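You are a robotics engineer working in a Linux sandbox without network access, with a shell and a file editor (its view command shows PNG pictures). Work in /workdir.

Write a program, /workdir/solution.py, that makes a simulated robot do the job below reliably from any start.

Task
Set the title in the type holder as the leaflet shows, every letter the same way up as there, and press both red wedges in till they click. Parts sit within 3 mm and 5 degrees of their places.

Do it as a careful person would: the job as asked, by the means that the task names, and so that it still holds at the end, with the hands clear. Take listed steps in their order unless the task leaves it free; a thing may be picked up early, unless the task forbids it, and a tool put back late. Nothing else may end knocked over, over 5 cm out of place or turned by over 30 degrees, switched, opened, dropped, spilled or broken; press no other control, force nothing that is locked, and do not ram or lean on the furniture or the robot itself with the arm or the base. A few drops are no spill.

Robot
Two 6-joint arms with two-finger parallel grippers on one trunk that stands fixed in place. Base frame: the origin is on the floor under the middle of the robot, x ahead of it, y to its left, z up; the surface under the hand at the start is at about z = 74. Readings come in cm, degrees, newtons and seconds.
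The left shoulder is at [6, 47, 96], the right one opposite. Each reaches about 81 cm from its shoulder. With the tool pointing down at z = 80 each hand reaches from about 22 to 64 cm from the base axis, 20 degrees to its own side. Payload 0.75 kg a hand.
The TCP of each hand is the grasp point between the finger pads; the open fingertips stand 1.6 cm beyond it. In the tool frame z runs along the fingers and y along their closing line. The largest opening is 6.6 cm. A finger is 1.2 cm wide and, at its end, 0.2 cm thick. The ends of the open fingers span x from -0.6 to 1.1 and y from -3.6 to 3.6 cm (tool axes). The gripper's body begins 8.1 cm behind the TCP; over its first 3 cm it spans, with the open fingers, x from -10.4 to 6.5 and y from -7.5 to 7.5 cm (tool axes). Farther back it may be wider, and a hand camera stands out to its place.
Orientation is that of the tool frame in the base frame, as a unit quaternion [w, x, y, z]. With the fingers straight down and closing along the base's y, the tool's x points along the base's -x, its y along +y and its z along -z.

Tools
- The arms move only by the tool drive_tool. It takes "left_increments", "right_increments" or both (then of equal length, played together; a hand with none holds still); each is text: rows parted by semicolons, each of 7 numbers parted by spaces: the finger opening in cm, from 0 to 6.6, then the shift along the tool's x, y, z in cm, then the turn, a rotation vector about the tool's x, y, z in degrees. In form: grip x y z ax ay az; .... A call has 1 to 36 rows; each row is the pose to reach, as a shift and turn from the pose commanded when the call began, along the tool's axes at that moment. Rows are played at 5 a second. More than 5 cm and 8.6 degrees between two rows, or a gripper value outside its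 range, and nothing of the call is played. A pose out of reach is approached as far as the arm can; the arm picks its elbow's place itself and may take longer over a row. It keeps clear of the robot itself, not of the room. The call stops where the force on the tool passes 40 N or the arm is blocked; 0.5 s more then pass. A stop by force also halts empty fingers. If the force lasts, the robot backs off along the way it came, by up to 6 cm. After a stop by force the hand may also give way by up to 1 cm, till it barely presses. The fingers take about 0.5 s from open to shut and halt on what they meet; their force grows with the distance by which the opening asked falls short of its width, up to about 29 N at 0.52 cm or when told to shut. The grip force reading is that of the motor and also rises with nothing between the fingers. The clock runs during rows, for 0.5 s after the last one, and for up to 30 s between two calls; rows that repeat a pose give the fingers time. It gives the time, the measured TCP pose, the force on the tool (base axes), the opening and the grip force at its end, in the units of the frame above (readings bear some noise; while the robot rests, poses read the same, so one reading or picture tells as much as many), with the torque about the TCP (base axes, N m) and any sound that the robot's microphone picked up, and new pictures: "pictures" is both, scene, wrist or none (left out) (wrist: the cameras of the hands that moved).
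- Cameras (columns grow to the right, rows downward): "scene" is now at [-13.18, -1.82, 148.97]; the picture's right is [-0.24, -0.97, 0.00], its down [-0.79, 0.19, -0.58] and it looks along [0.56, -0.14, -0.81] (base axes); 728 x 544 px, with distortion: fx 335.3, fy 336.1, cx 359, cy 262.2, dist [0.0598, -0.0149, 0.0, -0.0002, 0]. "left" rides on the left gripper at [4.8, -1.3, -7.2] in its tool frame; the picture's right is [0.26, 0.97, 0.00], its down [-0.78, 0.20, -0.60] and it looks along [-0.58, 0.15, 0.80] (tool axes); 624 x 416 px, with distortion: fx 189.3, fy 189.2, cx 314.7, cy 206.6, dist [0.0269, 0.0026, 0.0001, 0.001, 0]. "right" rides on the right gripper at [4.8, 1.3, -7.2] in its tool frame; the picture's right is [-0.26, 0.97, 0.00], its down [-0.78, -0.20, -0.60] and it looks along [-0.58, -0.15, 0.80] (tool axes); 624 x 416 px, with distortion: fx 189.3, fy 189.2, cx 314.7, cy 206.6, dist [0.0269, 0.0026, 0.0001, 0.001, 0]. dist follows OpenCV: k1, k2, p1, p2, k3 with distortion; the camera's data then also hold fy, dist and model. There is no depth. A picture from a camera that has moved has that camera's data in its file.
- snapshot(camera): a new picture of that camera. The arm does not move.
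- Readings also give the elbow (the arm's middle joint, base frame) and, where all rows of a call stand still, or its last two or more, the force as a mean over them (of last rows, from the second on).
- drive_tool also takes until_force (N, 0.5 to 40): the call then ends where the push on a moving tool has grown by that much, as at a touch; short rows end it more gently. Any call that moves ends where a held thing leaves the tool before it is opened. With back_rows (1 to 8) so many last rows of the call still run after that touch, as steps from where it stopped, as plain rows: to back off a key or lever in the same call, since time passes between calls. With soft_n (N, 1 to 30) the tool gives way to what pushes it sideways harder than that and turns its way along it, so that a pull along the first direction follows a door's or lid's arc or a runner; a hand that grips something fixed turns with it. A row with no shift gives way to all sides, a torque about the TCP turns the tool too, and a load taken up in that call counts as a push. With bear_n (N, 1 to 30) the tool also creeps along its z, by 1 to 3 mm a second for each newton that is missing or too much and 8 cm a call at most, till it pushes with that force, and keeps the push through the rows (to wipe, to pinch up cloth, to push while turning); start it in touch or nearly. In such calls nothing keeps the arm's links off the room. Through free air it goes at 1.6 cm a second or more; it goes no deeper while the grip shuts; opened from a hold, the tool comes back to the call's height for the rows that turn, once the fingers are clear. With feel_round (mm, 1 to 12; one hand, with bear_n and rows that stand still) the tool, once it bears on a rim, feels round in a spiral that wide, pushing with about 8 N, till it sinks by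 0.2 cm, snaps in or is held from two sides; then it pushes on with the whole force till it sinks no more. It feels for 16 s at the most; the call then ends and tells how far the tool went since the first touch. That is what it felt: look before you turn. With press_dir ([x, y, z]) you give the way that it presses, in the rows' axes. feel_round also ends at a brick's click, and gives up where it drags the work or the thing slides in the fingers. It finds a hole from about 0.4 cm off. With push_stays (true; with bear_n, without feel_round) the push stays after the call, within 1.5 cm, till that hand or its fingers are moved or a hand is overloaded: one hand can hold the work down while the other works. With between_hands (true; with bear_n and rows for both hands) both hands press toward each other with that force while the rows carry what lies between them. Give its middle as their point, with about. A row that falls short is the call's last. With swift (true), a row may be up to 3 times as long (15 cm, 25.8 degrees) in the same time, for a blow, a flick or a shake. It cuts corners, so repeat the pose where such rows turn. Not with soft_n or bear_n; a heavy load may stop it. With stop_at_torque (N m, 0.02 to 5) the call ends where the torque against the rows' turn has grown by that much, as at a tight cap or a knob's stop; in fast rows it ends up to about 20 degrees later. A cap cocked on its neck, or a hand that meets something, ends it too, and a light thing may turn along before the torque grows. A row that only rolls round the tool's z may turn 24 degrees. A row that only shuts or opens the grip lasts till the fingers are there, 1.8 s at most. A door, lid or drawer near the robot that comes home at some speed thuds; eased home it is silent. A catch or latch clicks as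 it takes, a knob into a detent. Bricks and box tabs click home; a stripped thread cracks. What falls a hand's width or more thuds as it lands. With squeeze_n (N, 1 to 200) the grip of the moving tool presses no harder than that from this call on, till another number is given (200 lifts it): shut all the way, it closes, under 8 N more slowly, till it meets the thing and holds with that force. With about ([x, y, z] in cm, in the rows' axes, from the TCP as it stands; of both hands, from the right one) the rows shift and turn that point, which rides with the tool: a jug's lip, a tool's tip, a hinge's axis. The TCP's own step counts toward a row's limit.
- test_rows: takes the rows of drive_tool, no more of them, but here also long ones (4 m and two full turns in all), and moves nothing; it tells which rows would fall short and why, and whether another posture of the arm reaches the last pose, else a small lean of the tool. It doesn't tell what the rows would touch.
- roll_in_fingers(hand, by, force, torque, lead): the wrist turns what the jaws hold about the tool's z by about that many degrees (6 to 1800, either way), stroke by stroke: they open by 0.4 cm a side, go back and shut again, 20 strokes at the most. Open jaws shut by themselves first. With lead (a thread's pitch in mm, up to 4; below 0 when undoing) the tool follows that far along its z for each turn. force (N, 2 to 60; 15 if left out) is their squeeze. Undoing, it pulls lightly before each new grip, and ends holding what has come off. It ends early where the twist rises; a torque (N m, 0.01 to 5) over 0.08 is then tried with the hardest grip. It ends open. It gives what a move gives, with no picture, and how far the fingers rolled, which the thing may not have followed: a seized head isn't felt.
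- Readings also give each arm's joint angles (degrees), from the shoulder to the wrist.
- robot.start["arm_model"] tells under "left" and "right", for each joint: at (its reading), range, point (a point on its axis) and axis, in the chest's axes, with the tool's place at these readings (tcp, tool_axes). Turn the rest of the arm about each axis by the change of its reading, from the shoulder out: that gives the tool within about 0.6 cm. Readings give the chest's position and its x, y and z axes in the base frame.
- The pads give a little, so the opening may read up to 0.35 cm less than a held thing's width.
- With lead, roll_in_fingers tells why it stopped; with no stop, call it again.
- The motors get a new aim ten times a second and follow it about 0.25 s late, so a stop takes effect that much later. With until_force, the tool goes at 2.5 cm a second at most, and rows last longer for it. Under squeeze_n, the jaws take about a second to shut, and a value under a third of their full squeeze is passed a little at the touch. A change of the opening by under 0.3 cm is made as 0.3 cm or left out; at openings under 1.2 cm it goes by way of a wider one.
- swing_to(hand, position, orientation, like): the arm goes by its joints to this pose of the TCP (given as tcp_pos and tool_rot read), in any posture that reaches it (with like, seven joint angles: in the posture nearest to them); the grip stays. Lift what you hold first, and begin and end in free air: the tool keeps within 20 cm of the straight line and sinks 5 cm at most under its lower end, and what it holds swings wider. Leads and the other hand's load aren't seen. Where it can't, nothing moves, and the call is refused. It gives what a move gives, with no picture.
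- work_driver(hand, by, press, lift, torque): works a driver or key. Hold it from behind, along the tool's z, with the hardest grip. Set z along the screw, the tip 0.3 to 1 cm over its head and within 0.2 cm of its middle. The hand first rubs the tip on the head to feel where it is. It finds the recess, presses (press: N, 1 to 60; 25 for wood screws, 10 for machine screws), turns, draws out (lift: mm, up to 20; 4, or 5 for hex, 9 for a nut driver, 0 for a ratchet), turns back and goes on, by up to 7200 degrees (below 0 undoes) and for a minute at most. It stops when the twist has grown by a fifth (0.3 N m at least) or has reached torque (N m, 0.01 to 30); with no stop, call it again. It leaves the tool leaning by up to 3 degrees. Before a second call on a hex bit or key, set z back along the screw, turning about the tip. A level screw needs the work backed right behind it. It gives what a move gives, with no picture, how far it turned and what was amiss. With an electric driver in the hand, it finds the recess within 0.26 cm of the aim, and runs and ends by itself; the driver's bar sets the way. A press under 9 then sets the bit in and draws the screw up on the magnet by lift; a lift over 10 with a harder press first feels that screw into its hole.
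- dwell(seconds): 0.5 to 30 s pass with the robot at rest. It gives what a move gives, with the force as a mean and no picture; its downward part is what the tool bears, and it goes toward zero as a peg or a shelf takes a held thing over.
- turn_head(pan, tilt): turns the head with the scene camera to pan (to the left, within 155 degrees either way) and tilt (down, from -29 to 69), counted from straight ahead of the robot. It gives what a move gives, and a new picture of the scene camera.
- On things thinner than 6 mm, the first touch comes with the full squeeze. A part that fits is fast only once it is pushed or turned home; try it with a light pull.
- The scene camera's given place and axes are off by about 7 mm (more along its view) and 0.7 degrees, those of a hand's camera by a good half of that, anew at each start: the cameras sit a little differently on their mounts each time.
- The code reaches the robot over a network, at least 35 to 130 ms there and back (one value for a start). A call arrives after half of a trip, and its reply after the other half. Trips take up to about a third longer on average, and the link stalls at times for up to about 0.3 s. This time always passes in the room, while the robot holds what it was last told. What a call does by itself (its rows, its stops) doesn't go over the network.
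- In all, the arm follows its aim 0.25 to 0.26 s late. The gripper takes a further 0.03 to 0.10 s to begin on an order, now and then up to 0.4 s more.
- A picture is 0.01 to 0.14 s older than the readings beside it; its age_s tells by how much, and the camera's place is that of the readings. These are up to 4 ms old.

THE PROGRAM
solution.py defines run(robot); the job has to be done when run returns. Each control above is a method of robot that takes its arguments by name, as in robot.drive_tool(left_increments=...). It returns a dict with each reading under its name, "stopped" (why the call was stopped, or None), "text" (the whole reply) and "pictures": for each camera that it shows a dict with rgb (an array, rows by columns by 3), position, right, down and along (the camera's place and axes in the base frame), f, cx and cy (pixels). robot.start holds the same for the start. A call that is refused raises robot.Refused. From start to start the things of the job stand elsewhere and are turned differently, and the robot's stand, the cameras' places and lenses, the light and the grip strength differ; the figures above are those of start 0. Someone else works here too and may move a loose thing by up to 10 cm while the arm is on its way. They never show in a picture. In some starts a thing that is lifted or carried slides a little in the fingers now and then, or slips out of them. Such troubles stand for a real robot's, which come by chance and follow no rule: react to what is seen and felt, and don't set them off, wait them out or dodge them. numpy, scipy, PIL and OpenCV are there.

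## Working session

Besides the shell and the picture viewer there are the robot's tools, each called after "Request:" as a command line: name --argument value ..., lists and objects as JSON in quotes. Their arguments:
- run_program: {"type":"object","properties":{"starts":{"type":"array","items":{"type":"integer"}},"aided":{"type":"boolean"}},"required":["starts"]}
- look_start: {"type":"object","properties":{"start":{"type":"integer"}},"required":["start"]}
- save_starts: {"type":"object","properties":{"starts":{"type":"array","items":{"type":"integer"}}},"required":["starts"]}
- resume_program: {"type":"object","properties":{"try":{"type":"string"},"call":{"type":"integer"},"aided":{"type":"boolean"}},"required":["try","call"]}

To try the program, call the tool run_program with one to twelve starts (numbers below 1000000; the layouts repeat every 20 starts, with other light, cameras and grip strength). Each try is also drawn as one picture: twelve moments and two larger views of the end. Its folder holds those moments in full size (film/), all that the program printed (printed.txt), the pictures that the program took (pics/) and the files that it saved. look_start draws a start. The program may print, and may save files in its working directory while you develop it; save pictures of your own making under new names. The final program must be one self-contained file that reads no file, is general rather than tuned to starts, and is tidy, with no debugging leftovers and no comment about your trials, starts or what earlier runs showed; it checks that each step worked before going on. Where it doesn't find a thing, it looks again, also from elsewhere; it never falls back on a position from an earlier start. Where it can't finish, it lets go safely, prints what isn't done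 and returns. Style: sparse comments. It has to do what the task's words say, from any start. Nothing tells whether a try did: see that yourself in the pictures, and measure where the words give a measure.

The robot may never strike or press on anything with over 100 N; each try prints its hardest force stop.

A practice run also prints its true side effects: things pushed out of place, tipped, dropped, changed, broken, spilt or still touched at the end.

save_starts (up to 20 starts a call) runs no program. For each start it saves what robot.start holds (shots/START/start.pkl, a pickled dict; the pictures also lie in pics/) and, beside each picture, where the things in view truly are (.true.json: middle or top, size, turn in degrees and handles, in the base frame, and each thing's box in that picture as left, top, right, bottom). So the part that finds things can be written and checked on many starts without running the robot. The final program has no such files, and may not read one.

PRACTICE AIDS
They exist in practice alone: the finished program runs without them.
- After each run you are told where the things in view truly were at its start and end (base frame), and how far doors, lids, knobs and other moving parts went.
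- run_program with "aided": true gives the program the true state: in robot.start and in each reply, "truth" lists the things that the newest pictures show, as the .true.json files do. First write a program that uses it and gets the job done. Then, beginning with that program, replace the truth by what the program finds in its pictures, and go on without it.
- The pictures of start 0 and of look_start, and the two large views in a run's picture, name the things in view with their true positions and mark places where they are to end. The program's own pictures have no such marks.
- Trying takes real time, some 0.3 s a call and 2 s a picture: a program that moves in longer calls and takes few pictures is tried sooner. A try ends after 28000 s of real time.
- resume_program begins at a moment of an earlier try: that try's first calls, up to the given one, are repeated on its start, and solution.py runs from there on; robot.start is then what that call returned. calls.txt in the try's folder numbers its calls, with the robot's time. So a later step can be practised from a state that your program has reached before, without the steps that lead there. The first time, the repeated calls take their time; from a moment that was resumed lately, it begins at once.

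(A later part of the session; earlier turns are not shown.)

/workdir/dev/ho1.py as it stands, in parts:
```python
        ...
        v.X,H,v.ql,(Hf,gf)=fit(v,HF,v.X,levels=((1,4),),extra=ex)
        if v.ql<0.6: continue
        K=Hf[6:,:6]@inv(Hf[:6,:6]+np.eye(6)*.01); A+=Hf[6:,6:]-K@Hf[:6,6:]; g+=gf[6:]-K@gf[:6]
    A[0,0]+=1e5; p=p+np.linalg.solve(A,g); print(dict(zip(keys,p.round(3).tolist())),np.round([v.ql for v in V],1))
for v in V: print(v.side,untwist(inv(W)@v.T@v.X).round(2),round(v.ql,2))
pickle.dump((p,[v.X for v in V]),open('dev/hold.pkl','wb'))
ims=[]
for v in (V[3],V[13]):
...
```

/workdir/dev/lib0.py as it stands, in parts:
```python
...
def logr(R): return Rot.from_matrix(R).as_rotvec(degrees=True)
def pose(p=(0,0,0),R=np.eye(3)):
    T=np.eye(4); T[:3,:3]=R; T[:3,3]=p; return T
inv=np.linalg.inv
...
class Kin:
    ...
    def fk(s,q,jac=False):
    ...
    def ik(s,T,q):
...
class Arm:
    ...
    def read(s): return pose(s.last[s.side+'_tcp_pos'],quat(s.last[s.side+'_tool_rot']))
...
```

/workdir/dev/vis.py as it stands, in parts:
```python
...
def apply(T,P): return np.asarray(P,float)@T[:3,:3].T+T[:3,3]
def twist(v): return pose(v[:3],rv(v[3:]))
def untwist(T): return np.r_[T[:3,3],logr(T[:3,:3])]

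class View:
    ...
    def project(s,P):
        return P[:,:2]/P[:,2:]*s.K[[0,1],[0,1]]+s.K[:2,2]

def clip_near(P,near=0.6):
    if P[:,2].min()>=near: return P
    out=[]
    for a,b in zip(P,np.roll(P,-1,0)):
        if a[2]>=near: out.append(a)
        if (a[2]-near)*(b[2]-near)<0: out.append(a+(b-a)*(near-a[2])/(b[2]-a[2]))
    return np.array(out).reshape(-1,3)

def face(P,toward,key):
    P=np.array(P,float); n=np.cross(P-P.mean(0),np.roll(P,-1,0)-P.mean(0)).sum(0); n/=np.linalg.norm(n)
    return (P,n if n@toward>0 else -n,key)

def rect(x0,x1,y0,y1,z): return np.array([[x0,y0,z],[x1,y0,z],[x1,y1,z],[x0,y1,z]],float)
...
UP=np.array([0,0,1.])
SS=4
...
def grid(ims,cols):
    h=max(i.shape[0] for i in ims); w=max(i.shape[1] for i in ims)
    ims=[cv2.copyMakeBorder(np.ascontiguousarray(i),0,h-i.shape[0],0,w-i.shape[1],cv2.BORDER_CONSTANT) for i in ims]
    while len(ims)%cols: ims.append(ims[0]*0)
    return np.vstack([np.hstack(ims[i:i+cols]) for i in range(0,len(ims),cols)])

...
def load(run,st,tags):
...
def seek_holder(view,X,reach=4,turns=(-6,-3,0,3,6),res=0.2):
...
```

View /workdir/v/a.png

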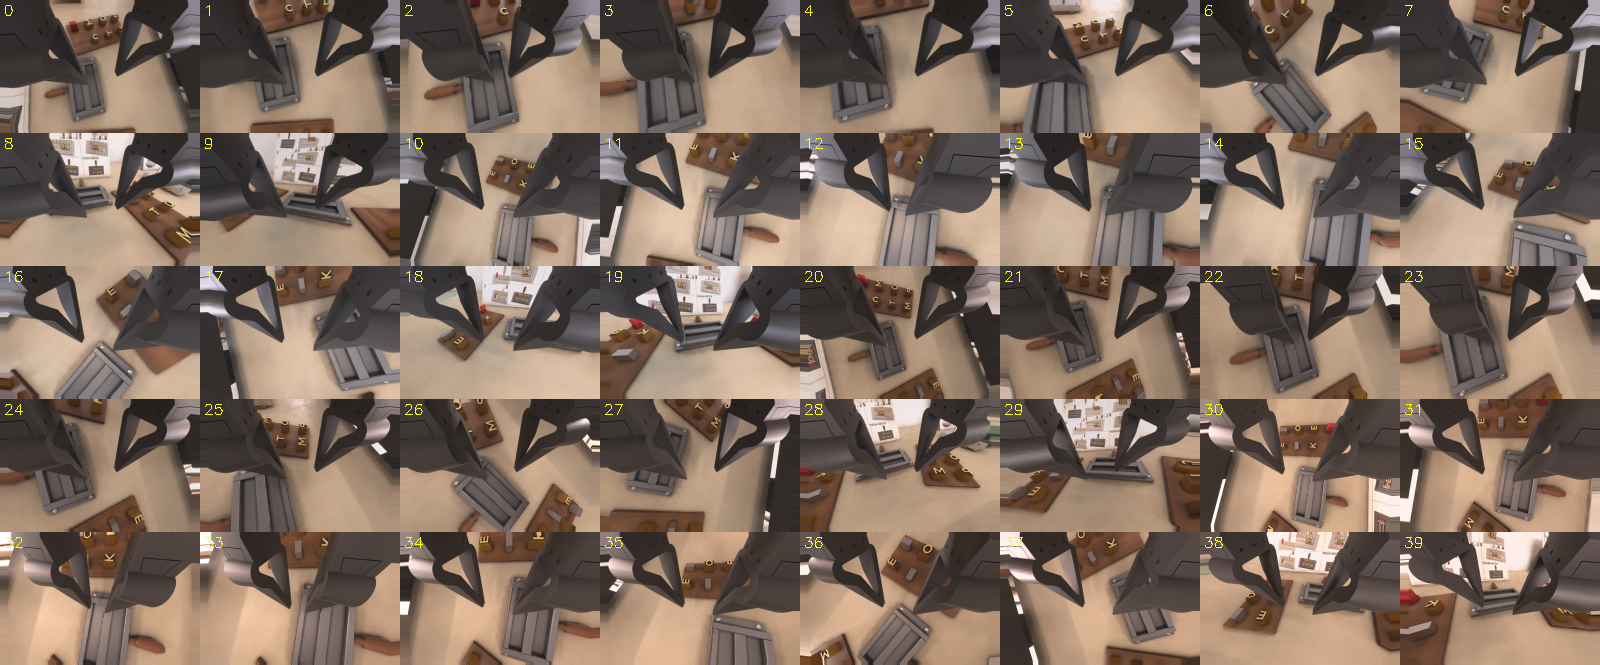

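```bash
cd /workdir && cat > dev/t1.py <<'E'
import sys; sys.path.insert(0,'dev')
from lib0 import *; from vis import *
V=load('003',0,('holder',))+load('003',5,('holder',))
def crop(i,x0,y0,x1,y1,sc):
    im=V[i].img[::-1,::-1,::-1][y0:y1,x0:x1]; im=((im-20)*1.5).clip(0,255).astype(np.uint8)
    return cv2.resize(im,None,fx=sc,fy=sc,interpolation=cv2.INTER_CUBIC)
cv2.imwrite('v/a.png',grid([crop(3,90,230,350,416,2.8),crop(15,330,230,590,416,2.8),crop(19,200,140,460,290,2.8),crop(9,240,160,500,310,2.8)],2))
E
python3 dev/t1.py
```

```text
(no output)
```

View /workdir/v/a.png

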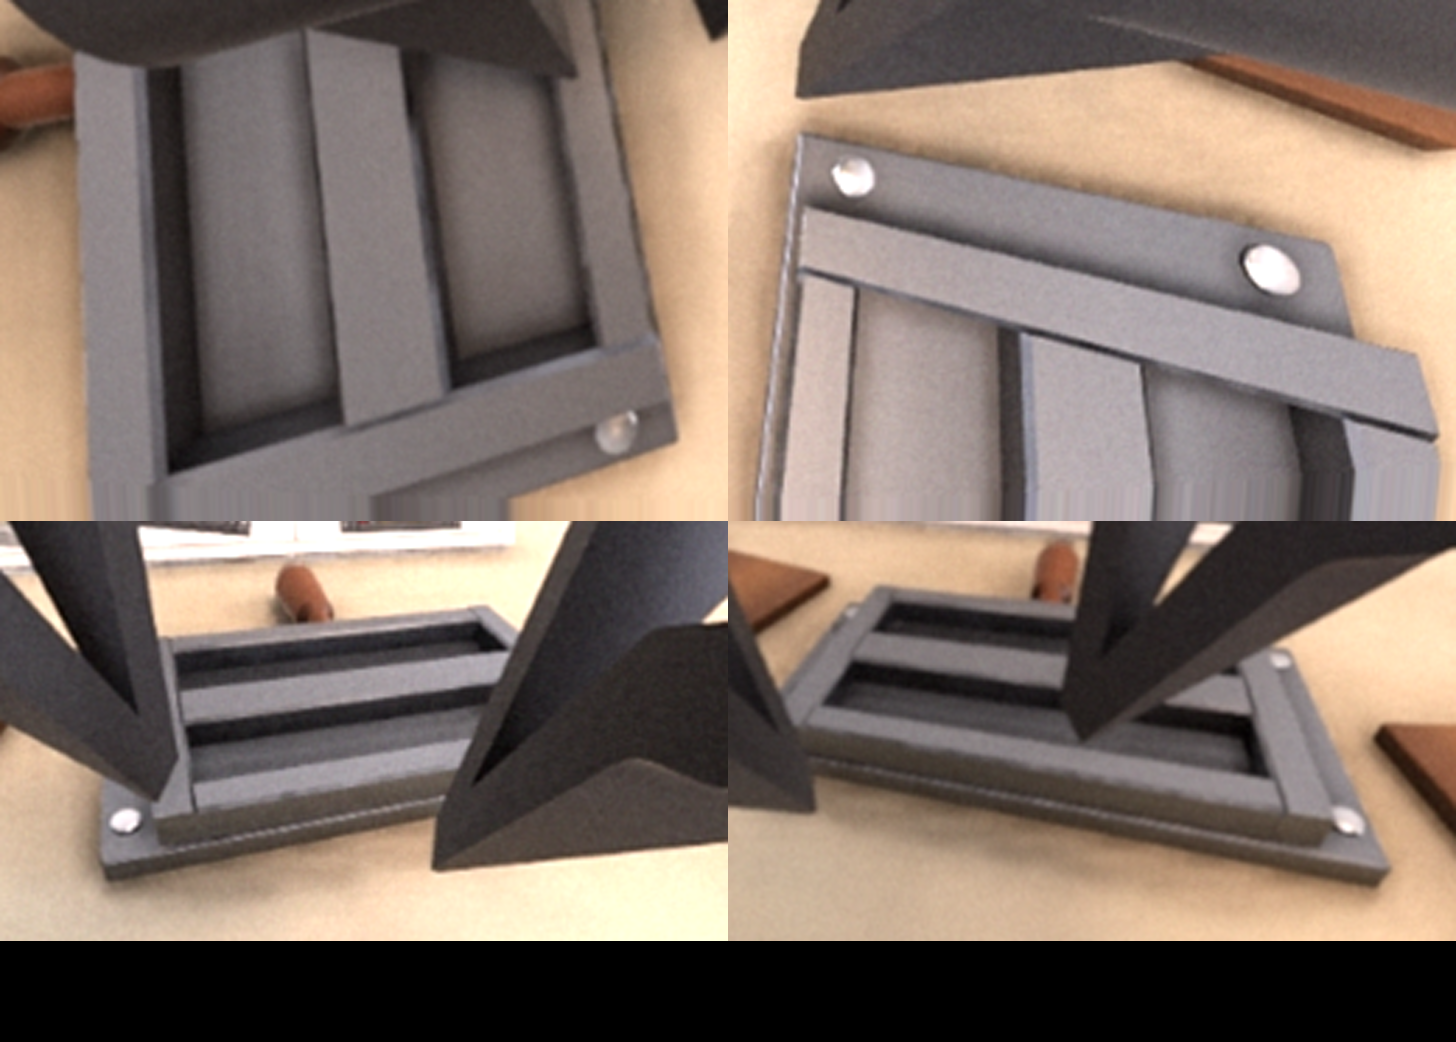

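```bash
cd /workdir && cat > dev/vis2.py <<'E'
from vis import *
def blur(a,s): return cv2.GaussianBlur(a,(0,0),s).reshape(a.shape[0],a.shape[1],-1)
class Patch:
    """A window of a view at 1/k size, band-passed so that only edges count."""
    def __init__(s,view,free,uv,k,margin):
        h,w=free.shape; s.view=view; s.k=k
        lo=np.clip(uv.min(0)-margin,0,(w,h)).astype(int); hi=np.clip(uv.max(0)+margin,0,(w,h)).astype(int)
        s.lo=lo; s.w,s.h=(hi-lo)//k; s.ok=min(s.w,s.h)>=6
        if not s.ok: return
        sl=np.s_[lo[1]:lo[1]+s.h*k,lo[0]:lo[0]+s.w*k]
        small=lambda a:cv2.resize(a,(s.w,s.h),interpolation=cv2.INTER_AREA)
        s.raw=small(view.img[sl]); s.mask=(small(free[sl].astype(np.float32))>0.99).astype(np.float32)[...,None]
        s.norm=[blur(s.mask,g)+1e-6 for g in (0.7,2.5)]
        s.img=s.band(s.raw); s.inner=cv2.erode(s.mask,np.ones((3,3),np.uint8))>0
        s.cell=((np.arange(s.h*SS)//SS*s.w)[:,None]+np.arange(s.w*SS)//SS).astype(np.int32)
    def band(s,a):
        a=a*s.mask
        return blur(a,0.7)/s.norm[0]-blur(a,2.5)/s.norm[1]
    def draw(s,faces,X,psf=0.8):
        lab=np.zeros((s.h*SS,s.w*SS),np.uint8); planes=[np.zeros(3)]; keys={None:0}; paint=[0]
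        eye=inv(X)[:3,3]
        for P,n,key in faces:
            if (eye-P[0])@n<=0: continue
            C=clip_near(apply(X,P))
            if len(C)<3: continue
            q=(s.view.project(C)-s.lo+.5)/s.k*SS-.5
            cv2.fillPoly(lab,[np.round(q*16).astype(np.int32)],len(planes),8,4)
            nc=X[:3,:3]@n; planes.append(nc/(nc@C[0])); paint.append(keys.setdefault(key,len(keys)))
        n=len(keys)
        A=np.bincount((s.cell*n+np.array(paint,np.int32)[lab]).ravel(),minlength=s.w*s.h*n).reshape(s.h,s.w,n).astype(np.float32)/SS**2
        if psf/s.k>0.3: A=blur(A,psf/s.k)
        return A,np.array(planes)[lab[SS//2::SS,SS//2::SS]],list(keys)

def fit(view,faces,X,free=None,prior=None,levels=((4,4),(2,3),(1,4)),extra=None,debug=None,psf=0.8,floor=3.0):
    free=view.free if free is None else free
    corners=np.vstack([f[0] for f in faces]); H=np.zeros((6,6)); quality=0; out=None
    for k,rounds in levels:
        C=apply(X,corners); C[:,2]=C[:,2].clip(0.6)
        p=Patch(view,free,view.project(C),k,6*k+2)
        if not p.ok: continue
        u,v=np.meshgrid(p.lo[0]+k*(np.arange(p.w)+.5)-.5,p.lo[1]+k*(np.arange(p.h)+.5)-.5)
        ray=np.dstack([(u-view.K[0,2])/view.K[0,0],(v-view.K[1,2])/view.K[1,1],np.ones_like(u)])
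        wt=np.ones((p.h,p.w),np.float32)
        for it in range(rounds):
            A,planes,keys=p.draw(faces,X,psf)
            if len(keys)<2: break
            B=p.band(A)
            iz=cv2.dilate((planes*ray).sum(2).clip(0,1).astype(np.float32),np.ones((5,5),np.uint8))
            sel=p.inner&(iz>1e-3)&(np.abs(B).max(2)>0.02)
            if sel.sum()<20: break
            a,b=B[sel],p.img[sel]; ridge=0.02*np.eye(len(keys))
            for rep in range(2):
                aw=a.T*wt[sel]; c=np.linalg.solve(aw@a+ridge,aw@b).astype(np.float32)
                model=B@c; r=p.img-model
                gx,gy=cv2.Sobel(model,-1,1,0)/8,cv2.Sobel(model,-1,0,1)/8
                energy=blur((gx**2+gy**2).sum(2,keepdims=True)*p.mask,1.5)[...,0]+floor
                wt=1/(1+blur((r**2).sum(2,keepdims=True)*p.mask,1.5)[...,0]/energy)
            rr=ray[sel]; z=1/iz[sel]; Po=apply(inv(X),rr*z[:,None]); flow=[]
            for i in (0,1):
                d=(X[i,:3]-rr[:,i,None]*X[2,:3])*(view.K[i,i]/k/z)[:,None]
                flow.append(np.c_[d,np.radians(np.cross(Po,d))])
            Jm=-(gx[sel][:,:,None]*flow[0][:,None]+gy[sel][:,:,None]*flow[1][:,None])
            last=extra and k==1 and it==rounds-1
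            if last:
                def pic(f):
                    A2,_,k2=p.draw(f,X,psf); return p.band(A2@np.array([c[keys.index(q)] if q in keys else c[0] for q in k2]))[sel]
                Jm=np.concatenate([Jm,np.stack([(pic(fa)-pic(fb))/d for fa,fb,d in extra],2)],2)
            n=Jm.shape[2]; aw=a.T*wt[sel]; Jm=Jm.reshape(len(a),-1)
            Jm=(Jm-a@np.linalg.solve(aw@a+ridge,aw@Jm)).reshape(-1,n)
            Jw=Jm.T*np.repeat((wt/energy)[sel],3)*0.3
            out=(Jw@Jm,Jw@r[sel].ravel()); H,g=out[0][:6,:6],out[1][:6]
            Hp=np.diag([1,1,1,.02,.02,.02])*0.3
            if prior is not None:
                Hp=Hp+prior[1]; g=g+prior[1]@untwist(inv(X)@prior[0])
            ws=1/energy[sel]; m=model[sel]
            quality=float(ws@(b*m).sum(1)/np.sqrt(ws@(b*b).sum(1)*(ws@(m*m).sum(1))+1e-9))
            if debug is not None: debug[:]=[p.raw,p.img*p.mask,model*p.mask,r*p.mask]
            if not last: X=X@twist(np.linalg.solve(H+Hp,g))
    return X,H,quality,out

def disc(x,y,z,r,n=10):
    a=np.arange(n)*2*np.pi/n; return np.c_[x+r*np.cos(a),y+r*np.sin(a),np.full(n,z)]
def holder_faces(a=8.9,b=4.73,h0=0.55,h1=1.45,e=7.45,l=6.3,x0=0.9,x1=3.55,c=0.15,bw=4.55,sx=3.8,sy=8.2,sr=.4,sh=.15):
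    F=band(rect(-b,b,-a,a,0),rect(-b,b,-a,a,h0),'out')
    F.append(face(rect(-b,b,-a,a,h0),UP,'plate'))
    F+=[face(disc(i*sx,j*sy,h0+sh,sr),UP,'screw') for i in (-1,1) for j in (-1,1)]
    for s in (-1,1):
        lo,hi=sorted((s*x0,s*x1))
        F.append(face(rect(lo,hi,-l,l,h0),UP,'floor'))
        F+=band(rect(lo,hi,-l,l,h0),rect(lo,hi,-l,l,h1-c),'in',-1)
    F+=band(rect(-bw,bw,-e,e,h0),rect(-bw,bw,-e,e,h1),'out')
    for s in (-1,1):
        F.append(face([(-bw,s*l,h1-c),(bw,s*l,h1-c),(bw,s*(l+c),h1),(-bw,s*(l+c),h1)],UP,('lip',s)))
    for x,s in ((-x1,1),(-x0,-1),(x0,1),(x1,-1)):
        F.append(face([(x,-l,h1-c),(x,l,h1-c),(x-s*c,l,h1),(x-s*c,-l,h1)],UP,('bevel',s)))
    F.append(face(rect(c-x0,x0-c,-l,l,h1),UP,'top'))
    for s in (-1,1):
        F.append(face(rect(s*(x1+c),s*bw,-l,l,h1),UP,'top'))
        F.append(face(rect(-bw,bw,s*(l+c),s*e,h1),UP,'top'))
    return F
def adj(T):
    """twist (cm, deg) in T's axes -> twist in the outer axes"""
    R,p=T[:3,:3],T[:3,3]; A=np.zeros((6,6)); A[:3,:3]=A[3:,3:]=R; A[:3,3:]=np.radians(np.cross(p,R.T).T); return A
E
cat > dev/ho2.py <<'E'
import sys; sys.path.insert(0,'dev')
from lib0 import *; from vis2 import *
V=load('003',0,('holder',))+load('003',5,('holder',))
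W=pose([49.5,-3.3,74]); HF=holder_faces(); ims=[]
for i in (0,10,20,30):
    v=V[i]; sc,X=seek_holder(v,inv(v.T)@W); t=time.time()
    X,H,q,_=fit(v,HF,X,prior=(X,np.diag([1,1,1,.1,.1,.1])),levels=((2,6),(1,6)))
    print(i,untwist(inv(W)@v.T@X).round(2),round(q,2),np.sqrt(np.diag(inv(H))).round(2),round(time.time()-t,2))
    d=[]; fit(v,HF,X,levels=((1,1),),debug=d); ims+=[d[0].clip(0,255).astype(np.uint8)[...,::-1]]+[(128+x*5).clip(0,255).astype(np.uint8)[...,::-1] for x in d[1:]]
cv2.imwrite('v/a.png',cv2.resize(grid(ims,8),None,fx=1.4,fy=1.4))
E
python3 dev/ho2.py
```

```text
0 [ 1.11 -0.27  0.87  0.92  1.25 -1.69] 0.72 [0.01 0.01 0.02 0.21 0.21 0.05] 0.14
10 [ 1.68 -1.25  0.72 -1.07  0.53  2.31] 0.85 [0.01 0.01 0.01 0.16 0.19 0.04] 0.12
20 [ 1.13 -0.91  0.23 -3.32 -1.5   3.4 ] 0.55 [0.01 0.01 0.02 0.25 0.3  0.07] 0.13
30 [ 1.03 -0.18 -0.55  0.76  2.86  2.68] 0.65 [0.01 0.01 0.02 0.2  0.2  0.06] 0.12
```

View /workdir/v/a.png

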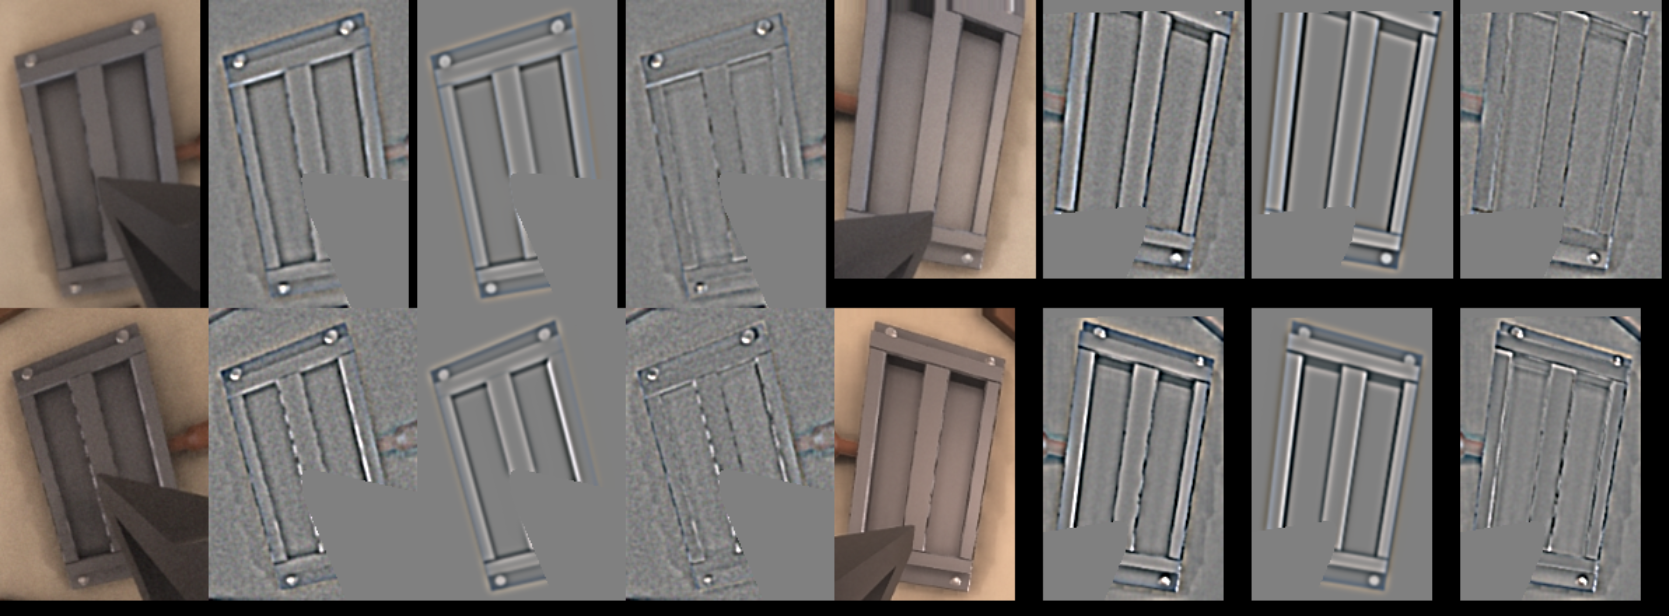

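```bash
cd /workdir && cat > dev/ho3.py <<'E'
import sys; sys.path.insert(0,'dev')
from lib0 import *; from vis2 import *
import inspect
sig=inspect.signature(holder_faces).parameters; keys=list(sig); p=np.array([sig[k].default for k in keys])
G={}
for st in (0,5):
    start=pickle.load(open(f'shots/{st}/start.pkl','rb'))
    V=load('003',st,('holder','small'))
    for s in ('right','left'):
        kin=Kin(start,s); G[st,s]=[v for v in V if v.side==s]
        for v in G[st,s]:
            T,Jm=kin.fk(v.q,True); R=v.M[:3,:3]
            v.Jt=np.vstack([R.T@Jm[:3],R.T@Jm[3:]])
W0=pose([50.5,-4,74])
# state: 6 joint offsets, 6 holder twist
def predict(v,x): return inv(v.M@twist(v.Jt@x[:6])@v.C)@W0@twist(x[6:])
def lin(v,x):
    X=predict(v,x); A=np.zeros((6,12)); A[:,:6]=-adj(inv(v.C@X))@v.Jt; A[:,6:]=np.eye(6); return X,A
P0=np.diag(np.r_[[2.]*6,2,2,.4,.3,.3,3]**2)
def solve(vs):
    x=np.zeros(12)
    for it in range(4):
        I=inv(P0); g=-I@x
        for v in vs:
            X,A=lin(v,x); S=inv(v.H+np.eye(6)*1e-3)*9+A[:,:6]@A[:,:6].T*.15**2+np.diag([.03,.03,.05,.2,.2,.1])**2
            r=untwist(inv(X)@v.X); w=inv(S); m=r@w@r; w=w/(1+m/20); I=I+A.T@w@A; g=g+A.T@w@r; v.r=r; v.m=m
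        x=x+np.linalg.solve(I,g)
    return x,inv(I)
HF=holder_faces(*p)
for key,vs in G.items():
    v=vs[0]; sc,X=seek_holder(v,inv(v.T)@W0)
    v.X,v.H,v.ql,_=fit(v,HF,X,prior=(X,np.diag([1,1,1,.1,.1,.1])),levels=((2,6),(1,6)))
    done=[v]; todo=vs[1:]
    while todo:
        x,P=solve(done)
        def spread(v): X,A=lin(v,x); return np.trace((A@P@A.T)[:3,:3])
        v=min(todo,key=spread); todo.remove(v); X,A=lin(v,x)
        S=A@P@A.T+A[:,:6]@A[:,:6].T*.2**2+np.diag([.1,.1,.1,.3,.3,.3])**2
        v.X,v.H,v.ql,_=fit(v,HF,X,prior=(X,inv(S)),levels=((2,5),(1,4))); v.jump=untwist(inv(X)@v.X)
        done.append(v)
for it in range(8):
    HF=holder_faces(*p); A=np.eye(len(p))*10; g=np.zeros(len(p))
    ex=[(holder_faces(*(p+.04*np.eye(len(p))[k])),holder_faces(*(p-.04*np.eye(len(p))[k])),.08) for k in range(len(p))]
    for key,vs in G.items():
        x,P=solve(vs)
        for v in vs[:12]:
            X,B=lin(v,x); S=B@P@B.T+B[:,:6]@B[:,:6].T*.2**2+np.diag([.1,.1,.1,.3,.3,.3])**2
            v.X,v.H,v.ql,(Hf,gf)=fit(v,HF,v.X,prior=(X,inv(S)),levels=((1,3),),extra=ex)
            if v.ql<0.55: continue
            K=Hf[6:,:6]@inv(Hf[:6,:6]+np.eye(6)*.01); A+=Hf[6:,6:]-K@Hf[:6,6:]; g+=gf[6:]-K@gf[:6]
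    A[5,5]+=1e7; p=p+np.linalg.solve(A,g)*1.3; print(p.round(3),np.mean([v.ql for vs in G.values() for v in vs[:12]]).round(3))
print(keys)
HF=holder_faces(*p)
for key,vs in G.items():
    for v in vs[12:]: v.X,v.H,v.ql,_=fit(v,HF,v.X,levels=((1,5),))
    x,P=solve(vs); print(key,x.round(2))
    print('  q',np.round([v.ql for v in vs],1)); print('  m',np.round([v.m for v in vs]))
pickle.dump((p,{k:[(v.X,v.H,v.ql) for v in vs] for k,vs in G.items()}),open('dev/hold.pkl','wb'))
E
time python3 dev/ho3.py
```

```text
[8.887 4.716 0.493 1.51  7.412 6.3   0.857 3.506 0.111 4.489 3.626 8.171 0.403 0.171] 0.502
[8.88  4.709 0.506 1.575 7.397 6.301 0.859 3.48  0.114 4.454 3.574 8.195 0.391 0.166] 0.562
[8.864 4.699 0.545 1.626 7.391 6.302 0.86  3.462 0.116 4.438 3.57  8.188 0.391 0.155] 0.583
[8.861 4.695 0.583 1.675 7.384 6.302 0.86  3.456 0.118 4.433 3.561 8.175 0.391 0.167] 0.591
[8.869 4.699 0.634 1.726 7.389 6.302 0.863 3.457 0.119 4.435 3.564 8.18  0.391 0.171] 0.595
[8.872 4.701 0.691 1.787 7.388 6.303 0.865 3.457 0.117 4.434 3.564 8.183 0.39  0.175] 0.595
[8.877 4.704 0.737 1.836 7.391 6.303 0.865 3.458 0.118 4.437 3.566 8.185 0.39  0.178] 0.595
[8.876 4.702 0.768 1.871 7.391 6.304 0.864 3.456 0.118 4.435 3.565 8.185 0.39  0.181] 0.589
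['a', 'b', 'h0', 'h1', 'e', 'l', 'x0', 'x1', 'c', 'bw', 'sx', 'sy', 'sr', 'sh']
(0, 'right') [ 0.52 -0.02  0.63 -1.45  1.12 -1.25 -0.89 -0.06 -0.   -0.14 -0.11  0.66]
  q [0.8 0.8 0.7 0.8 0.8 0.8 0.8 0.8 0.8 0.8 0.8 0.8 0.8 0.8 0.8 0.7 0.7 0.6 0.6 0.6 0.6 0.8]
  m [ 1.  0.  2.  2.  1.  4.  3.  1. 14.  2.  1.  0.  0.  1.  1.  1.  1.  3.  2.  5.  2.  1.]
(0, 'left') [-0.04  3.36 -5.41 -3.77 -3.09 -7.65  3.61 -1.64  1.14  0.3   0.47 -4.85]
  q [0.8 0.8 0.2 0.2 0.3 0.2 0.1 0.2 0.1 0.4 0.2 0.2 0.2 0.2 0.2 0.2 0.1 0.2 0.2 0.2 0.2 0.2]
  m [184. 982.  25.  29.   4.  45.  81.   8.   4.  45.   4.   4. 209.  96.  27. 311. 112.  85. 136.  73. 140.   3.]
(5, 'right') [-0.21  0.66 -0.15  2.07 -1.03  2.63  0.12  0.11 -0.33 -0.07 -0.27 -0.72]
  q [0.6 0.7 0.4 0.5 0.7 0.3 0.7 0.8 0.4 0.3 0.6 0.6 0.3 0.3 0.3 0.4 0.4 0.4 0.3 0.3 0.3 0.3]
  m [  3.   5.   3.   5.   6.  42.  10.   6.  35.  30.  16.  13.  63.  73.  75.  15. 114. 108.  86.  99. 110.  96.]
(5, 'left') [-1.12  0.34 -1.3   2.56  0.9  -5.78  0.43 -0.12  0.54  0.31 -0.07 -0.62]
  q [0.7 0.7 0.8 0.8 0.7 0.4 0.7 0.7 0.7 0.6 0.8 0.8 0.8 0.7 0.5 0.8 0.8 0.8 0.8 0.8 0.8 0.8]
  m [  1.   2.   2.   3.   6.   5.   0.   4.  16.  24.   1.   0.   3.   0. 190.   3.   2.   1.   1.   1.   1.   3.]
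real	2m9.487s
user	3m29.054s
sys	0m3.889s
```

```bash
cd /workdir && sed -i 's/^def holder_faces(a=8.9.*/def holder_faces(a=8.88,b=4.70,h0=0.8,h1=1.9,e=7.39,l=6.3,x0=0.865,x1=3.457,c=0.118,bw=4.435,sx=3.565,sy=8.185,sr=.39,sh=.18):/' dev/vis2.py && python3 - <<'E'
import re
s=open('dev/ho3.py').read()
s=s.replace("""        done.append(v)""","""        if v.ql<0.6:
            for d in ((.5,0),(-.5,0),(0,.6),(0,-.6),(.5,.6),(-.5,.6),(.5,-.6),(-.5,-.6),(1,0),(-1,0),(0,1.2),(0,-1.2)):
                Y=X@pose((*d,0)); o=fit(v,HF,Y,prior=(Y,inv(S+np.diag([.1,.1,.05,0,0,0]))),levels=((2,5),(1,3)))
                if o[2]>v.ql: v.X,v.H,v.ql,_=o
                if v.ql>0.62: break
        if v.ql>0.55: done.append(v)""")
s=s.replace("for v in vs:\n            X,A=lin","for v in vs:\n            v.m=-1\n            if v.ql<0.55: continue\n            X,A=lin").replace("range(8):\n    HF","range(3):\n    HF")
open('dev/ho3.py','w').write(s)
E
export OMP_NUM_THREADS=1; time python3 dev/ho3.py
```

```text
[8.878 4.698 0.834 1.925 7.391 6.301 0.866 3.453 0.117 4.433 3.556 8.181 0.385 0.183] 0.733
[8.878 4.7   0.87  1.961 7.389 6.302 0.865 3.452 0.117 4.432 3.556 8.181 0.386 0.185] 0.73
[8.876 4.697 0.901 1.99  7.389 6.302 0.864 3.456 0.115 4.433 3.558 8.184 0.387 0.176] 0.727
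['a', 'b', 'h0', 'h1', 'e', 'l', 'x0', 'x1', 'c', 'bw', 'sx', 'sy', 'sr', 'sh']
(0, 'right') [ 0.36  0.03  0.39 -1.35  1.3  -1.32 -0.74 -0.09 -0.03 -0.16 -0.13  0.54]
  q [0.8 0.8 0.7 0.8 0.8 0.7 0.8 0.8 0.8 0.8 0.8 0.8 0.8 0.8 0.8 0.7 0.8 0.8 0.8 0.8 0.8 0.8]
  m [1. 1. 2. 1. 2. 4. 2. 1. 7. 1. 1. 0. 0. 1. 0. 2. 1. 1. 0. 1. 0. 1.]
(0, 'left') [ 0.77  0.66 -1.07  1.19  3.71 -2.97 -2.11 -1.3   0.22  0.09 -0.04 -2.36]
  q [0.9 0.9 0.7 0.8 0.8 0.6 0.8 0.8 0.7 0.7 0.8 0.8 0.8 0.8 0.8 0.8 0.8 0.8 0.7 0.8 0.7 0.8]
  m [ 1.  2.  0.  1. 11.  2.  3. 21.  5.  5.  1.  1.  1.  1.  1.  1.  1.  1.  1.  2.  2.  0.]
(5, 'right') [-0.66  0.57 -0.93  1.09 -0.78  1.63  0.84 -0.06 -0.11 -0.35 -0.32  0.35]
  q [0.6 0.7 0.6 0.5 0.7 0.6 0.7 0.8 0.8 0.7 0.7 0.6 0.6 0.6 0.6 0.6 0.7 0.6 0.6 0.6 0.6 0.6]
  m [  0.   6.   1.  -1.   3. 131.  10.   3.   8.   4.   3.   4.   1.   1.   1.   4.   2.   1.   0.   1.   1.   1.]
(5, 'left') [-0.51  0.4  -1.27  2.61  0.55 -5.3   0.03 -0.58  0.36  0.23 -0.   -0.61]
  q [0.7 0.7 0.8 0.8 0.7 0.4 0.8 0.8 0.7 0.5 0.8 0.8 0.8 0.6 0.8 0.8 0.8 0.8 0.8 0.8 0.8 0.8]
  m [ 1.  1.  1.  4.  7. -1.  0.  7.  7. -1.  0.  0.  3.  0.  1.  2.  3.  0.  0.  1.  1.  2.]
real	1m6.326s
user	1m4.662s
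sys	0m1.967s
```

```bash
cd /workdir && sed -i 's/h0=0.8,h1=1.9/h0=0.9,h1=1.99/' dev/vis2.py && cat > dev/ho4.py <<'E'
import sys; sys.path.insert(0,'dev')
src=open('dev/ho3.py').read().split('HF=holder_faces(*p)\nfor key')[0]; exec(src)
p,R=pickle.load(open('dev/hold.pkl','rb'))
for key,vs in G.items():
    for v,(X,H,q) in zip(vs,R[key]): v.X,v.H,v.ql=X,H,q
    x,P=solve(vs); print(key,x.round(2),np.sqrt(np.diag(P)).round(1))
    if key[0]==5 and key[1]=='right': continue
    for v in vs:
        Xp=predict(v,x); a=inv(v.C@v.X); b=inv(v.C@Xp)
        print(' ',v.l['tag'][0],(a-b)[:3,3].round(2),logr(a[:3,:3]@b[:3,:3].T).round(1),round(v.ql,1),np.sign(v.l['qc']-v.q+[0,1.4,.5,-.2,.1,0]).astype(int) if v.l['qc'] is not None else '')
E
python3 dev/ho4.py
```

```text
(0, 'right') [ 0.36  0.03  0.39 -1.35  1.3  -1.32 -0.74 -0.09 -0.03 -0.16 -0.13  0.54] [1.2 0.6 0.7 0.3 0.3 0.4 1.  0.9 0.3 0.2 0.2 1.2]
  h [-0.05  0.03 -0.07] [ 0.1 -0.3  0. ] 0.8 [ 1  1 -1  1 -1 -1]
  h [ 0.02  0.03 -0.04] [-0.4  0.2 -0.1] 0.8 [ 1  1 -1 -1 -1 -1]
  h [-0.02 -0.   -0.02] [0.4 0.2 0.1] 0.7 [-1  1 -1 -1 -1  1]
  h [ 0.   -0.03 -0.02] [ 0.1  0.3 -0. ] 0.8 [ 1 -1  1  1  1  1]
  h [ 0.02 -0.06 -0.02] [-0.   0.3  0.2] 0.8 [ 1 -1  1 -1  1 -1]
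  h [ 0.04 -0.25 -0.07] [ 0.1 -0.1  0. ] 0.7 [ 1 -1  1 -1 -1  1]
  h [ 0.04 -0.02 -0.05] [ 0.3 -0.1  0.2] 0.8 [-1 -1  1  1 -1 -1]
  h [ 0.04  0.01 -0.07] [-0.3  0.   0.1] 0.8 [ 1  1 -1  1  1 -1]
  h [ 0.27  0.15 -0.14] [-0.6 -0.2 -0.4] 0.8 [ 1 -1 -1 -1  1 -1]
  h [0.   0.15 0.06] [-0.2 -0.   0. ] 0.8 [ 1  1  1 -1  1 -1]
  s [ 0.    0.03 -0.02] [-0.1  0.2 -0. ] 0.8 [ 1 -1  1  1 -1 -1]
  s [-0.02  0.01  0.  ] [-0.   0.1 -0.1] 0.8 [-1  1 -1  1 -1 -1]
  s [-0.02  0.    0.01] [ 0.1 -0.1 -0. ] 0.8 [-1  1 -1 -1  1  1]
  s [-0.06  0.02  0.  ] [-0.  -0.3 -0.1] 0.8 [ 1  1 -1 -1  1  1]
  s [-0.02  0.01  0.02] [ 0.1 -0.1 -0.1] 0.8 [-1  1 -1 -1  1  1]
  s [-0.01 -0.03  0.02] [0.4 0.1 0.1] 0.7 [ 1  1 -1 -1  1  1]
  s [-0.03  0.02  0.03] [-0.2 -0.2 -0.1] 0.8 [ 1 -1 -1 -1  1 -1]
  s [-0.04  0.05  0.04] [-0.3 -0.2 -0.1] 0.8 [ 1  1 -1 -1  1  1]
  s [-0.01 -0.    0.03] [-0.   0.1 -0. ] 0.8 [ 1 -1  1 -1 -1  1]
  s [-0.03  0.    0.04] [-0.  -0.2 -0.1] 0.8 [-1 -1  1 -1 -1 -1]
  s [-0.01 -0.03  0.03] [ 0.1 -0.1  0.1] 0.8 [ 1 -1  1 -1 -1  1]
  s [-0.05 -0.01  0.  ] [ 0.2 -0.2 -0.1] 0.8 [ 1  1 -1 -1 -1  1]
(0, 'left') [ 0.77  0.66 -1.07  1.19  3.71 -2.97 -2.11 -1.3   0.22  0.09 -0.04 -2.36] [1.  0.6 0.7 0.3 0.3 0.4 1.  0.7 0.3 0.2 0.2 1. ]
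  h [-0.1  -0.09 -0.01] [ 0.1  0.1 -0.1] 0.9 [ 1  1 -1 -1 -1  1]
  h [-0.06  0.06 -0.05] [-0.3  0.2 -0. ] 0.9 [ 1  1 -1  1 -1 -1]
  h [ 0.   -0.06  0.06] [ 0.1  0.1 -0.1] 0.7 [-1  1 -1 -1  1  1]
  h [-0.    0.07 -0.  ] [0.  0.3 0.1] 0.8 [-1 -1  1 -1 -1  1]
  h [0.04 0.08 0.04] [0.3 1.  0.1] 0.8 [-1 -1  1  1  1 -1]
  h [ 0.12  0.06 -0.17] [-0.1 -0.1  0. ] 0.6 [ 1 -1  1 -1 -1  1]
  h [ 0.04  0.03 -0.08] [-0.6  0.3  0.1] 0.8 [-1 -1  1 -1 -1  1]
  h [ 0.22  0.26 -0.14] [-0.8  1.  -0.3] 0.8 [ 1  1 -1 -1  1  1]
  h [ 0.32  0.09 -0.15] [0.4 0.1 0.1] 0.7 [ 1 -1  1 -1  1 -1]
  h [ 0.24  0.14 -0.19] [-0.4  0.1 -0.3] 0.7 [ 1  1  1 -1 -1 -1]
  s [-0.06  0.    0.02] [-0.  -0.3 -0. ] 0.8 [-1  1 -1  1  1  1]
  s [-0.05 -0.02 -0.02] [ 0.1 -0.4 -0.1] 0.8 [-1  1 -1  1 -1 -1]
  s [-0.04 -0.02  0.05] [ 0.1 -0.4 -0. ] 0.8 [ 1 -1  1  1  1 -1]
  s [-0.03 -0.    0.02] [-0.1 -0.3  0. ] 0.8 [-1 -1  1  1  1 -1]
  s [-0.09 -0.04  0.06] [ 0.1 -0.2 -0.1] 0.8 [ 1  1 -1  1  1  1]
  s [-0.02 -0.04  0.07] [ 0.  -0.2  0. ] 0.8 [ 1  1 -1  1  1  1]
  s [-0.06 -0.01  0.01] [ 0.1 -0.3 -0.1] 0.8 [ 1 -1  1  1  1  1]
  s [-0.04 -0.05  0.04] [ 0.1 -0.2 -0. ] 0.8 [ 1 -1 -1  1  1  1]
  s [-0.03 -0.03  0.05] [-0.  -0.3  0. ] 0.7 [-1 -1  1  1  1 -1]
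  s [-0.03 -0.01 -0.02] [-0.  -0.5 -0.1] 0.8 [ 1 -1 -1  1  1  1]
  s [-0.04 -0.03  0.01] [ 0.  -0.5  0.1] 0.7 [ 1 -1 -1  1  1 -1]
  s [-0.02 -0.04  0.04] [-0.  -0.2 -0. ] 0.8 [-1  1 -1  1  1 -1]
(5, 'right') [-0.66  0.57 -0.93  1.09 -0.78  1.63  0.84 -0.06 -0.11 -0.35 -0.32  0.35] [1.2 0.6 0.8 0.3 0.3 0.4 0.9 1.  0.3 0.2 0.2 1.3]
(5, 'left') [-0.51  0.4  -1.27  2.61  0.55 -5.3   0.03 -0.58  0.36  0.23 -0.   -0.61] [1.1 0.6 0.7 0.3 0.4 0.5 1.1 0.8 0.3 0.2 0.3 1.1]
  h [-0.02 -0.02 -0.09] [-0.   0.3  0. ] 0.7 [ 1  1 -1 -1  1  1]
  h [-0.01  0.07 -0.07] [-0.3  0.4  0.1] 0.7 [ 1  1 -1  1 -1 -1]
  h [-0.04 -0.02  0.03] [ 0.  -0.5 -0.1] 0.8 [ 1  1 -1 -1  1  1]
  h [0.08 0.03 0.06] [0.2 0.6 0.1] 0.8 [ 1 -1  1 -1  1  1]
  h [0.06 0.07 0.08] [-0.1  0.8  0.1] 0.7 [ 1 -1 -1  1  1  1]
  h [ 0.14  0.1  -0.04] [-0.5  0.5  0.1] 0.4 [ 1 -1  1 -1  1  1]
  h [ 0.02 -0.01 -0.06] [ 0.   0.2 -0. ] 0.8 [-1 -1  1  1  1  1]
  h [ 0.14  0.12 -0.01] [-0.7  0.9 -0.1] 0.8 [ 1  1 -1  1  1 -1]
  h [0.37 0.15 0.12] [0.  0.9 0. ] 0.7 [ 1 -1  1 -1  1 -1]
  h [ 0.38  0.14 -0.03] [-0.2  0.5 -0.2] 0.5 [ 1  1  1 -1 -1 -1]
  s [-0.05 -0.01 -0.01] [ 0.1 -0.2 -0. ] 0.8 [-1  1 -1 -1  1 -1]
  s [-0.01 -0.03  0.03] [0.1 0.1 0. ] 0.8 [ 1  1 -1  1 -1  1]
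  s [-0.08 -0.   -0.06] [-0.1 -0.8 -0. ] 0.8 [ 1 -1  1 -1 -1 -1]
  s [ 0.   -0.04  0.02] [ 0.  -0.1 -0. ] 0.6 [ 1 -1  1  1 -1 -1]
  s [-0.05 -0.01 -0.04] [-0.2 -0.5 -0.1] 0.8 [ 1  1 -1 -1  1  1]
  s [-0.07 -0.01 -0.01] [-0.2 -0.8 -0. ] 0.8 [ 1  1 -1  1 -1 -1]
  s [-0.06  0.01 -0.03] [-0.1 -0.8  0. ] 0.8 [ 1 -1  1  1 -1 -1]
  s [-0.02 -0.   -0.01] [-0.  -0.2 -0.1] 0.8 [ 1 -1 -1 -1  1 -1]
  s [-0.03 -0.01 -0.04] [-0.1 -0.2 -0. ] 0.8 [-1 -1  1  1 -1 -1]
  s [-0.04 -0.   -0.04] [-0.  -0.4 -0.1] 0.8 [ 1 -1 -1 -1  1  1]
  s [-0.05 -0.01  0.01] [ 0.  -0.4 -0. ] 0.8 [ 1 -1 -1  1 -1 -1]
  s [-0.07  0.01 -0.07] [-0.3 -0.6  0. ] 0.8 [-1  1 -1 -1 -1 -1]
```

```bash
cd /workdir; ls runs/002_start0/pics/*.png | tr '\n' ' '; python3 - <<'E'
import cv2,glob,numpy as np,sys
sys.path.insert(0,'dev')
from vis import grid
out=[]
for f in sorted(glob.glob('runs/00[234]_start*/pics/*_left.png')+glob.glob('runs/00[234]_start*/pics/*_right.png')):
    im=cv2.imread(f); b,g,r=im.astype(float).transpose(2,0,1)
    m=((r>2.3*g)&(r>70)&(b>0.75*g)).astype(np.uint8)
    n,lab,st,c=cv2.connectedComponentsWithStats(m)
    for k in range(1,n):
        if st[k,4]>500: out.append((st[k,4],f,c[k]))
out.sort(key=lambda a:-a[0]); ims=[]
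for a,f,c in out[:40:2]:
    im=cv2.copyMakeBorder(cv2.imread(f),50,50,50,50,0); x,y=c.astype(int)
    ims.append(cv2.resize(cv2.convertScaleAbs(im[y:y+100,x:x+100][::-1,::-1],alpha=1.4),None,fx=2.6,fy=2.6,interpolation=cv2.INTER_CUBIC))
cv2.imwrite('v/a.png',grid(ims[:15],5)); print(len(out))
E
```

```text
runs/002_start0/pics/000_left.png runs/002_start0/pics/000_right.png runs/002_start0/pics/000_scene.png runs/002_start0/pics/002_right.png runs/002_start0/pics/004_right.png runs/002_start0/pics/005_right.png runs/002_start0/pics/006_right.png runs/002_start0/pics/008_right.png runs/002_start0/pics/009_right.png runs/002_start0/pics/010_right.png runs/002_start0/pics/012_right.png runs/002_start0/pics/013_right.png runs/002_start0/pics/014_right.png runs/002_start0/pics/015_right.png runs/002_start0/pics/017_right.png runs/002_start0/pics/018_right.png runs/002_start0/pics/020_right.png runs/002_start0/pics/023_right.png runs/002_start0/pics/024_right.png runs/002_start0/pics/027_right.png runs/002_start0/pics/029_right.png runs/002_start0/pics/029_scene.png runs/002_start0/pics/030_right.png runs/002_start0/pics/031_right.png 10
```

View /workdir/v/a.png

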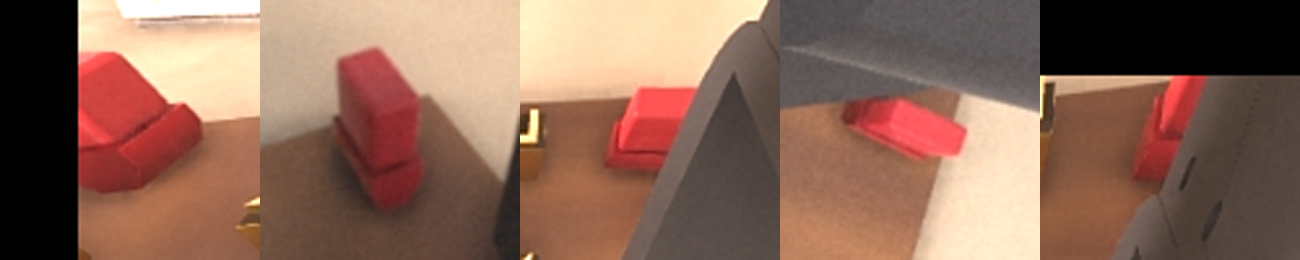

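```bash
cd /workdir && cat > dev/ho5.py <<'E'
import sys; sys.path.insert(0,'dev')
src=open('dev/ho3.py').read().split('W0=pose')[0]; exec(src)
from scipy.optimize import least_squares
p,R=pickle.load(open('dev/hold.pkl','rb')); W0=pose([50.5,-4,74])
for key,vs in G.items():
    kin=Kin(pickle.load(open(f'shots/{key[0]}/start.pkl','rb')),key[1])
    for v,(X,H,q) in zip(vs,R[key]): v.X,v.H,v.ql=X,H,q; v.q=kin.ik(v.M,v.q); v.f=-np.degrees(kin.fk(v.q,True)[1][2])/30
    vs=[v for v in vs if v.ql>0.62][:13]
    for name,sd in (('offs',[2]*6+[1e-3]*4+[1e-3]*3+[1e-3]*6),('sag',[2]*6+[2]*4+[1e-3]*3+[1e-3]*6),('base',[2]*6+[1e-3]*4+[.5]*3+[1e-3]*6),('mount',[2]*6+[1e-3]*4+[1e-3]*3+[.2]*3+[.5]*3),('all',[2]*6+[2]*4+[.5]*3+[.1]*3+[.3]*3)):
        sd=np.r_[sd,2,2,.4,.01,.01,3]
        def res(x):
            out=[x/sd]
            for v in vs:
                T=pose(x[10:13])@kin.fk(v.q+x[:6]+np.r_[0,x[6:10],0]*v.f)@v.C@twist(x[13:19])
                r=untwist(inv(inv(T)@W0@twist(x[19:]))@v.X); S=inv(v.H)*4+np.diag([.02,.02,.03,.1,.1,.05])**2
                out.append(np.linalg.cholesky(inv(S)).T@r)
            return np.concatenate(out)
        o=least_squares(res,np.zeros(25),x_scale=sd,loss='soft_l1',f_scale=2); print(key,name,round(o.cost,1),len(vs),o.x[sd>.02].round(2) if name in('sag','all') else '')
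E
OMP_NUM_THREADS=1 python3 dev/ho5.py; python3 -c "
import json;d=json.load(open('/workdir/shots/0/pics/000_scene.true.json'));print(str(d)[:700])"
```

```text
(0, 'right') offs 61.0 13 
(0, 'right') sag 57.7 13 [ 0.1   0.82 -0.05 -1.48  1.06 -0.66 -0.2   0.08 -0.65  0.27 -0.42 -0.29 -0.23 -0.42]
(0, 'right') base 60.9 13 
(0, 'right') mount 42.2 13 
(0, 'right') all 42.2 13 [ 0.08  0.55  0.21 -1.35  1.12 -0.7  -0.12 -0.02 -0.19  0.26  0.03  0.02  0.15  0.04  0.07  0.08  0.13 -0.06 -0.11 -0.44 -0.34 -0.1  -0.33]
(0, 'left') offs 99.6 13 
(0, 'left') sag 97.3 13 [-0.72  1.39 -1.41  1.22  3.74 -1.92 -0.43  0.49 -0.38 -0.15 -0.79 -0.07  0.26  0.08]
(0, 'left') base 99.3 13 
(0, 'left') mount 81.5 13 
(0, 'left') all 79.2 13 [-0.7   1.61 -1.43  1.48  3.6  -2.09 -0.59  0.82 -0.03 -0.58  0.06 -0.   -0.16  0.14  0.13  0.    0.15 -0.1  -0.12 -0.93  0.02  0.1   0.22]
(5, 'right') offs 116.2 12 
(5, 'right') sag 109.0 12 [ 0.    2.98 -2.58  0.66 -0.9   2.8  -1.2   1.11 -0.5   0.31  0.57  0.47 -0.    0.13]
(5, 'right') base 116.2 12 
(5, 'right') mount 75.9 12 
(5, 'right') all 73.0 12 [-0.05  1.63 -1.3   0.97 -0.32  2.65 -0.67  0.23  0.2  -0.01 -0.02 -0.01 -0.02  0.08  0.21  0.1   0.41  0.12  0.07  0.33  0.23  0.01  0.27]
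(5, 'left') offs 65.5 13 
(5, 'left') sag 60.5 13 [-0.54  0.07 -1.51  2.55  0.86 -4.76 -0.04  0.44 -0.78  0.11 -0.05 -0.51  0.65 -0.22]
(5, 'left') base 64.7 13 
(5, 'left') mount 50.4 13 
(5, 'left') all 47.9 13 [-0.57  0.71 -1.8   2.66  0.69 -5.07 -0.4   1.25 -0.14 -0.8   0.02  0.02 -0.22  0.11  0.13  0.1   0.37 -0.01 -0.01 -0.27 -0.27  0.14 -0.26]
{'time_s': 0.0, 'things': [{'name': 'brass letter', 'centre': [35.1, -27.0, 76.0], 'size': [1.7, 2.5, 2.3], 'yaw': -79.0, 'tilt': 0, 'foot_top_z': [74.8, 77.1], 'box': [400, 260, 411, 273]}, {'name': 'brass letter', 'centre': [47.5, 19.2, 76.0], 'size': [2.2, 2.5, 2.3], 'yaw': -101.0, 'tilt': 0, 'foot_top_z': [74.8, 77.1], 'box': [222, 256, 234, 268]}, {'name': 'brass letter', 'centre': [44.5, -19.1, 76.0], 'size': [2.0, 2.5, 2.3], 'yaw': 9.0, 'tilt': 0, 'foot_top_z': [74.8, 77.1], 'box': [363, 240, 374, 251]}, {'name': 'brass letter', 'centre': [51.2, 12.0, 76.0], 'size': [1.9, 2.5, 2.3], 'yaw': -110.0, 'tilt': 0, 'foot_top_z': [74.8, 77.1], 'box': [249, 241, 260, 252]}, {'name': 'brass let
```

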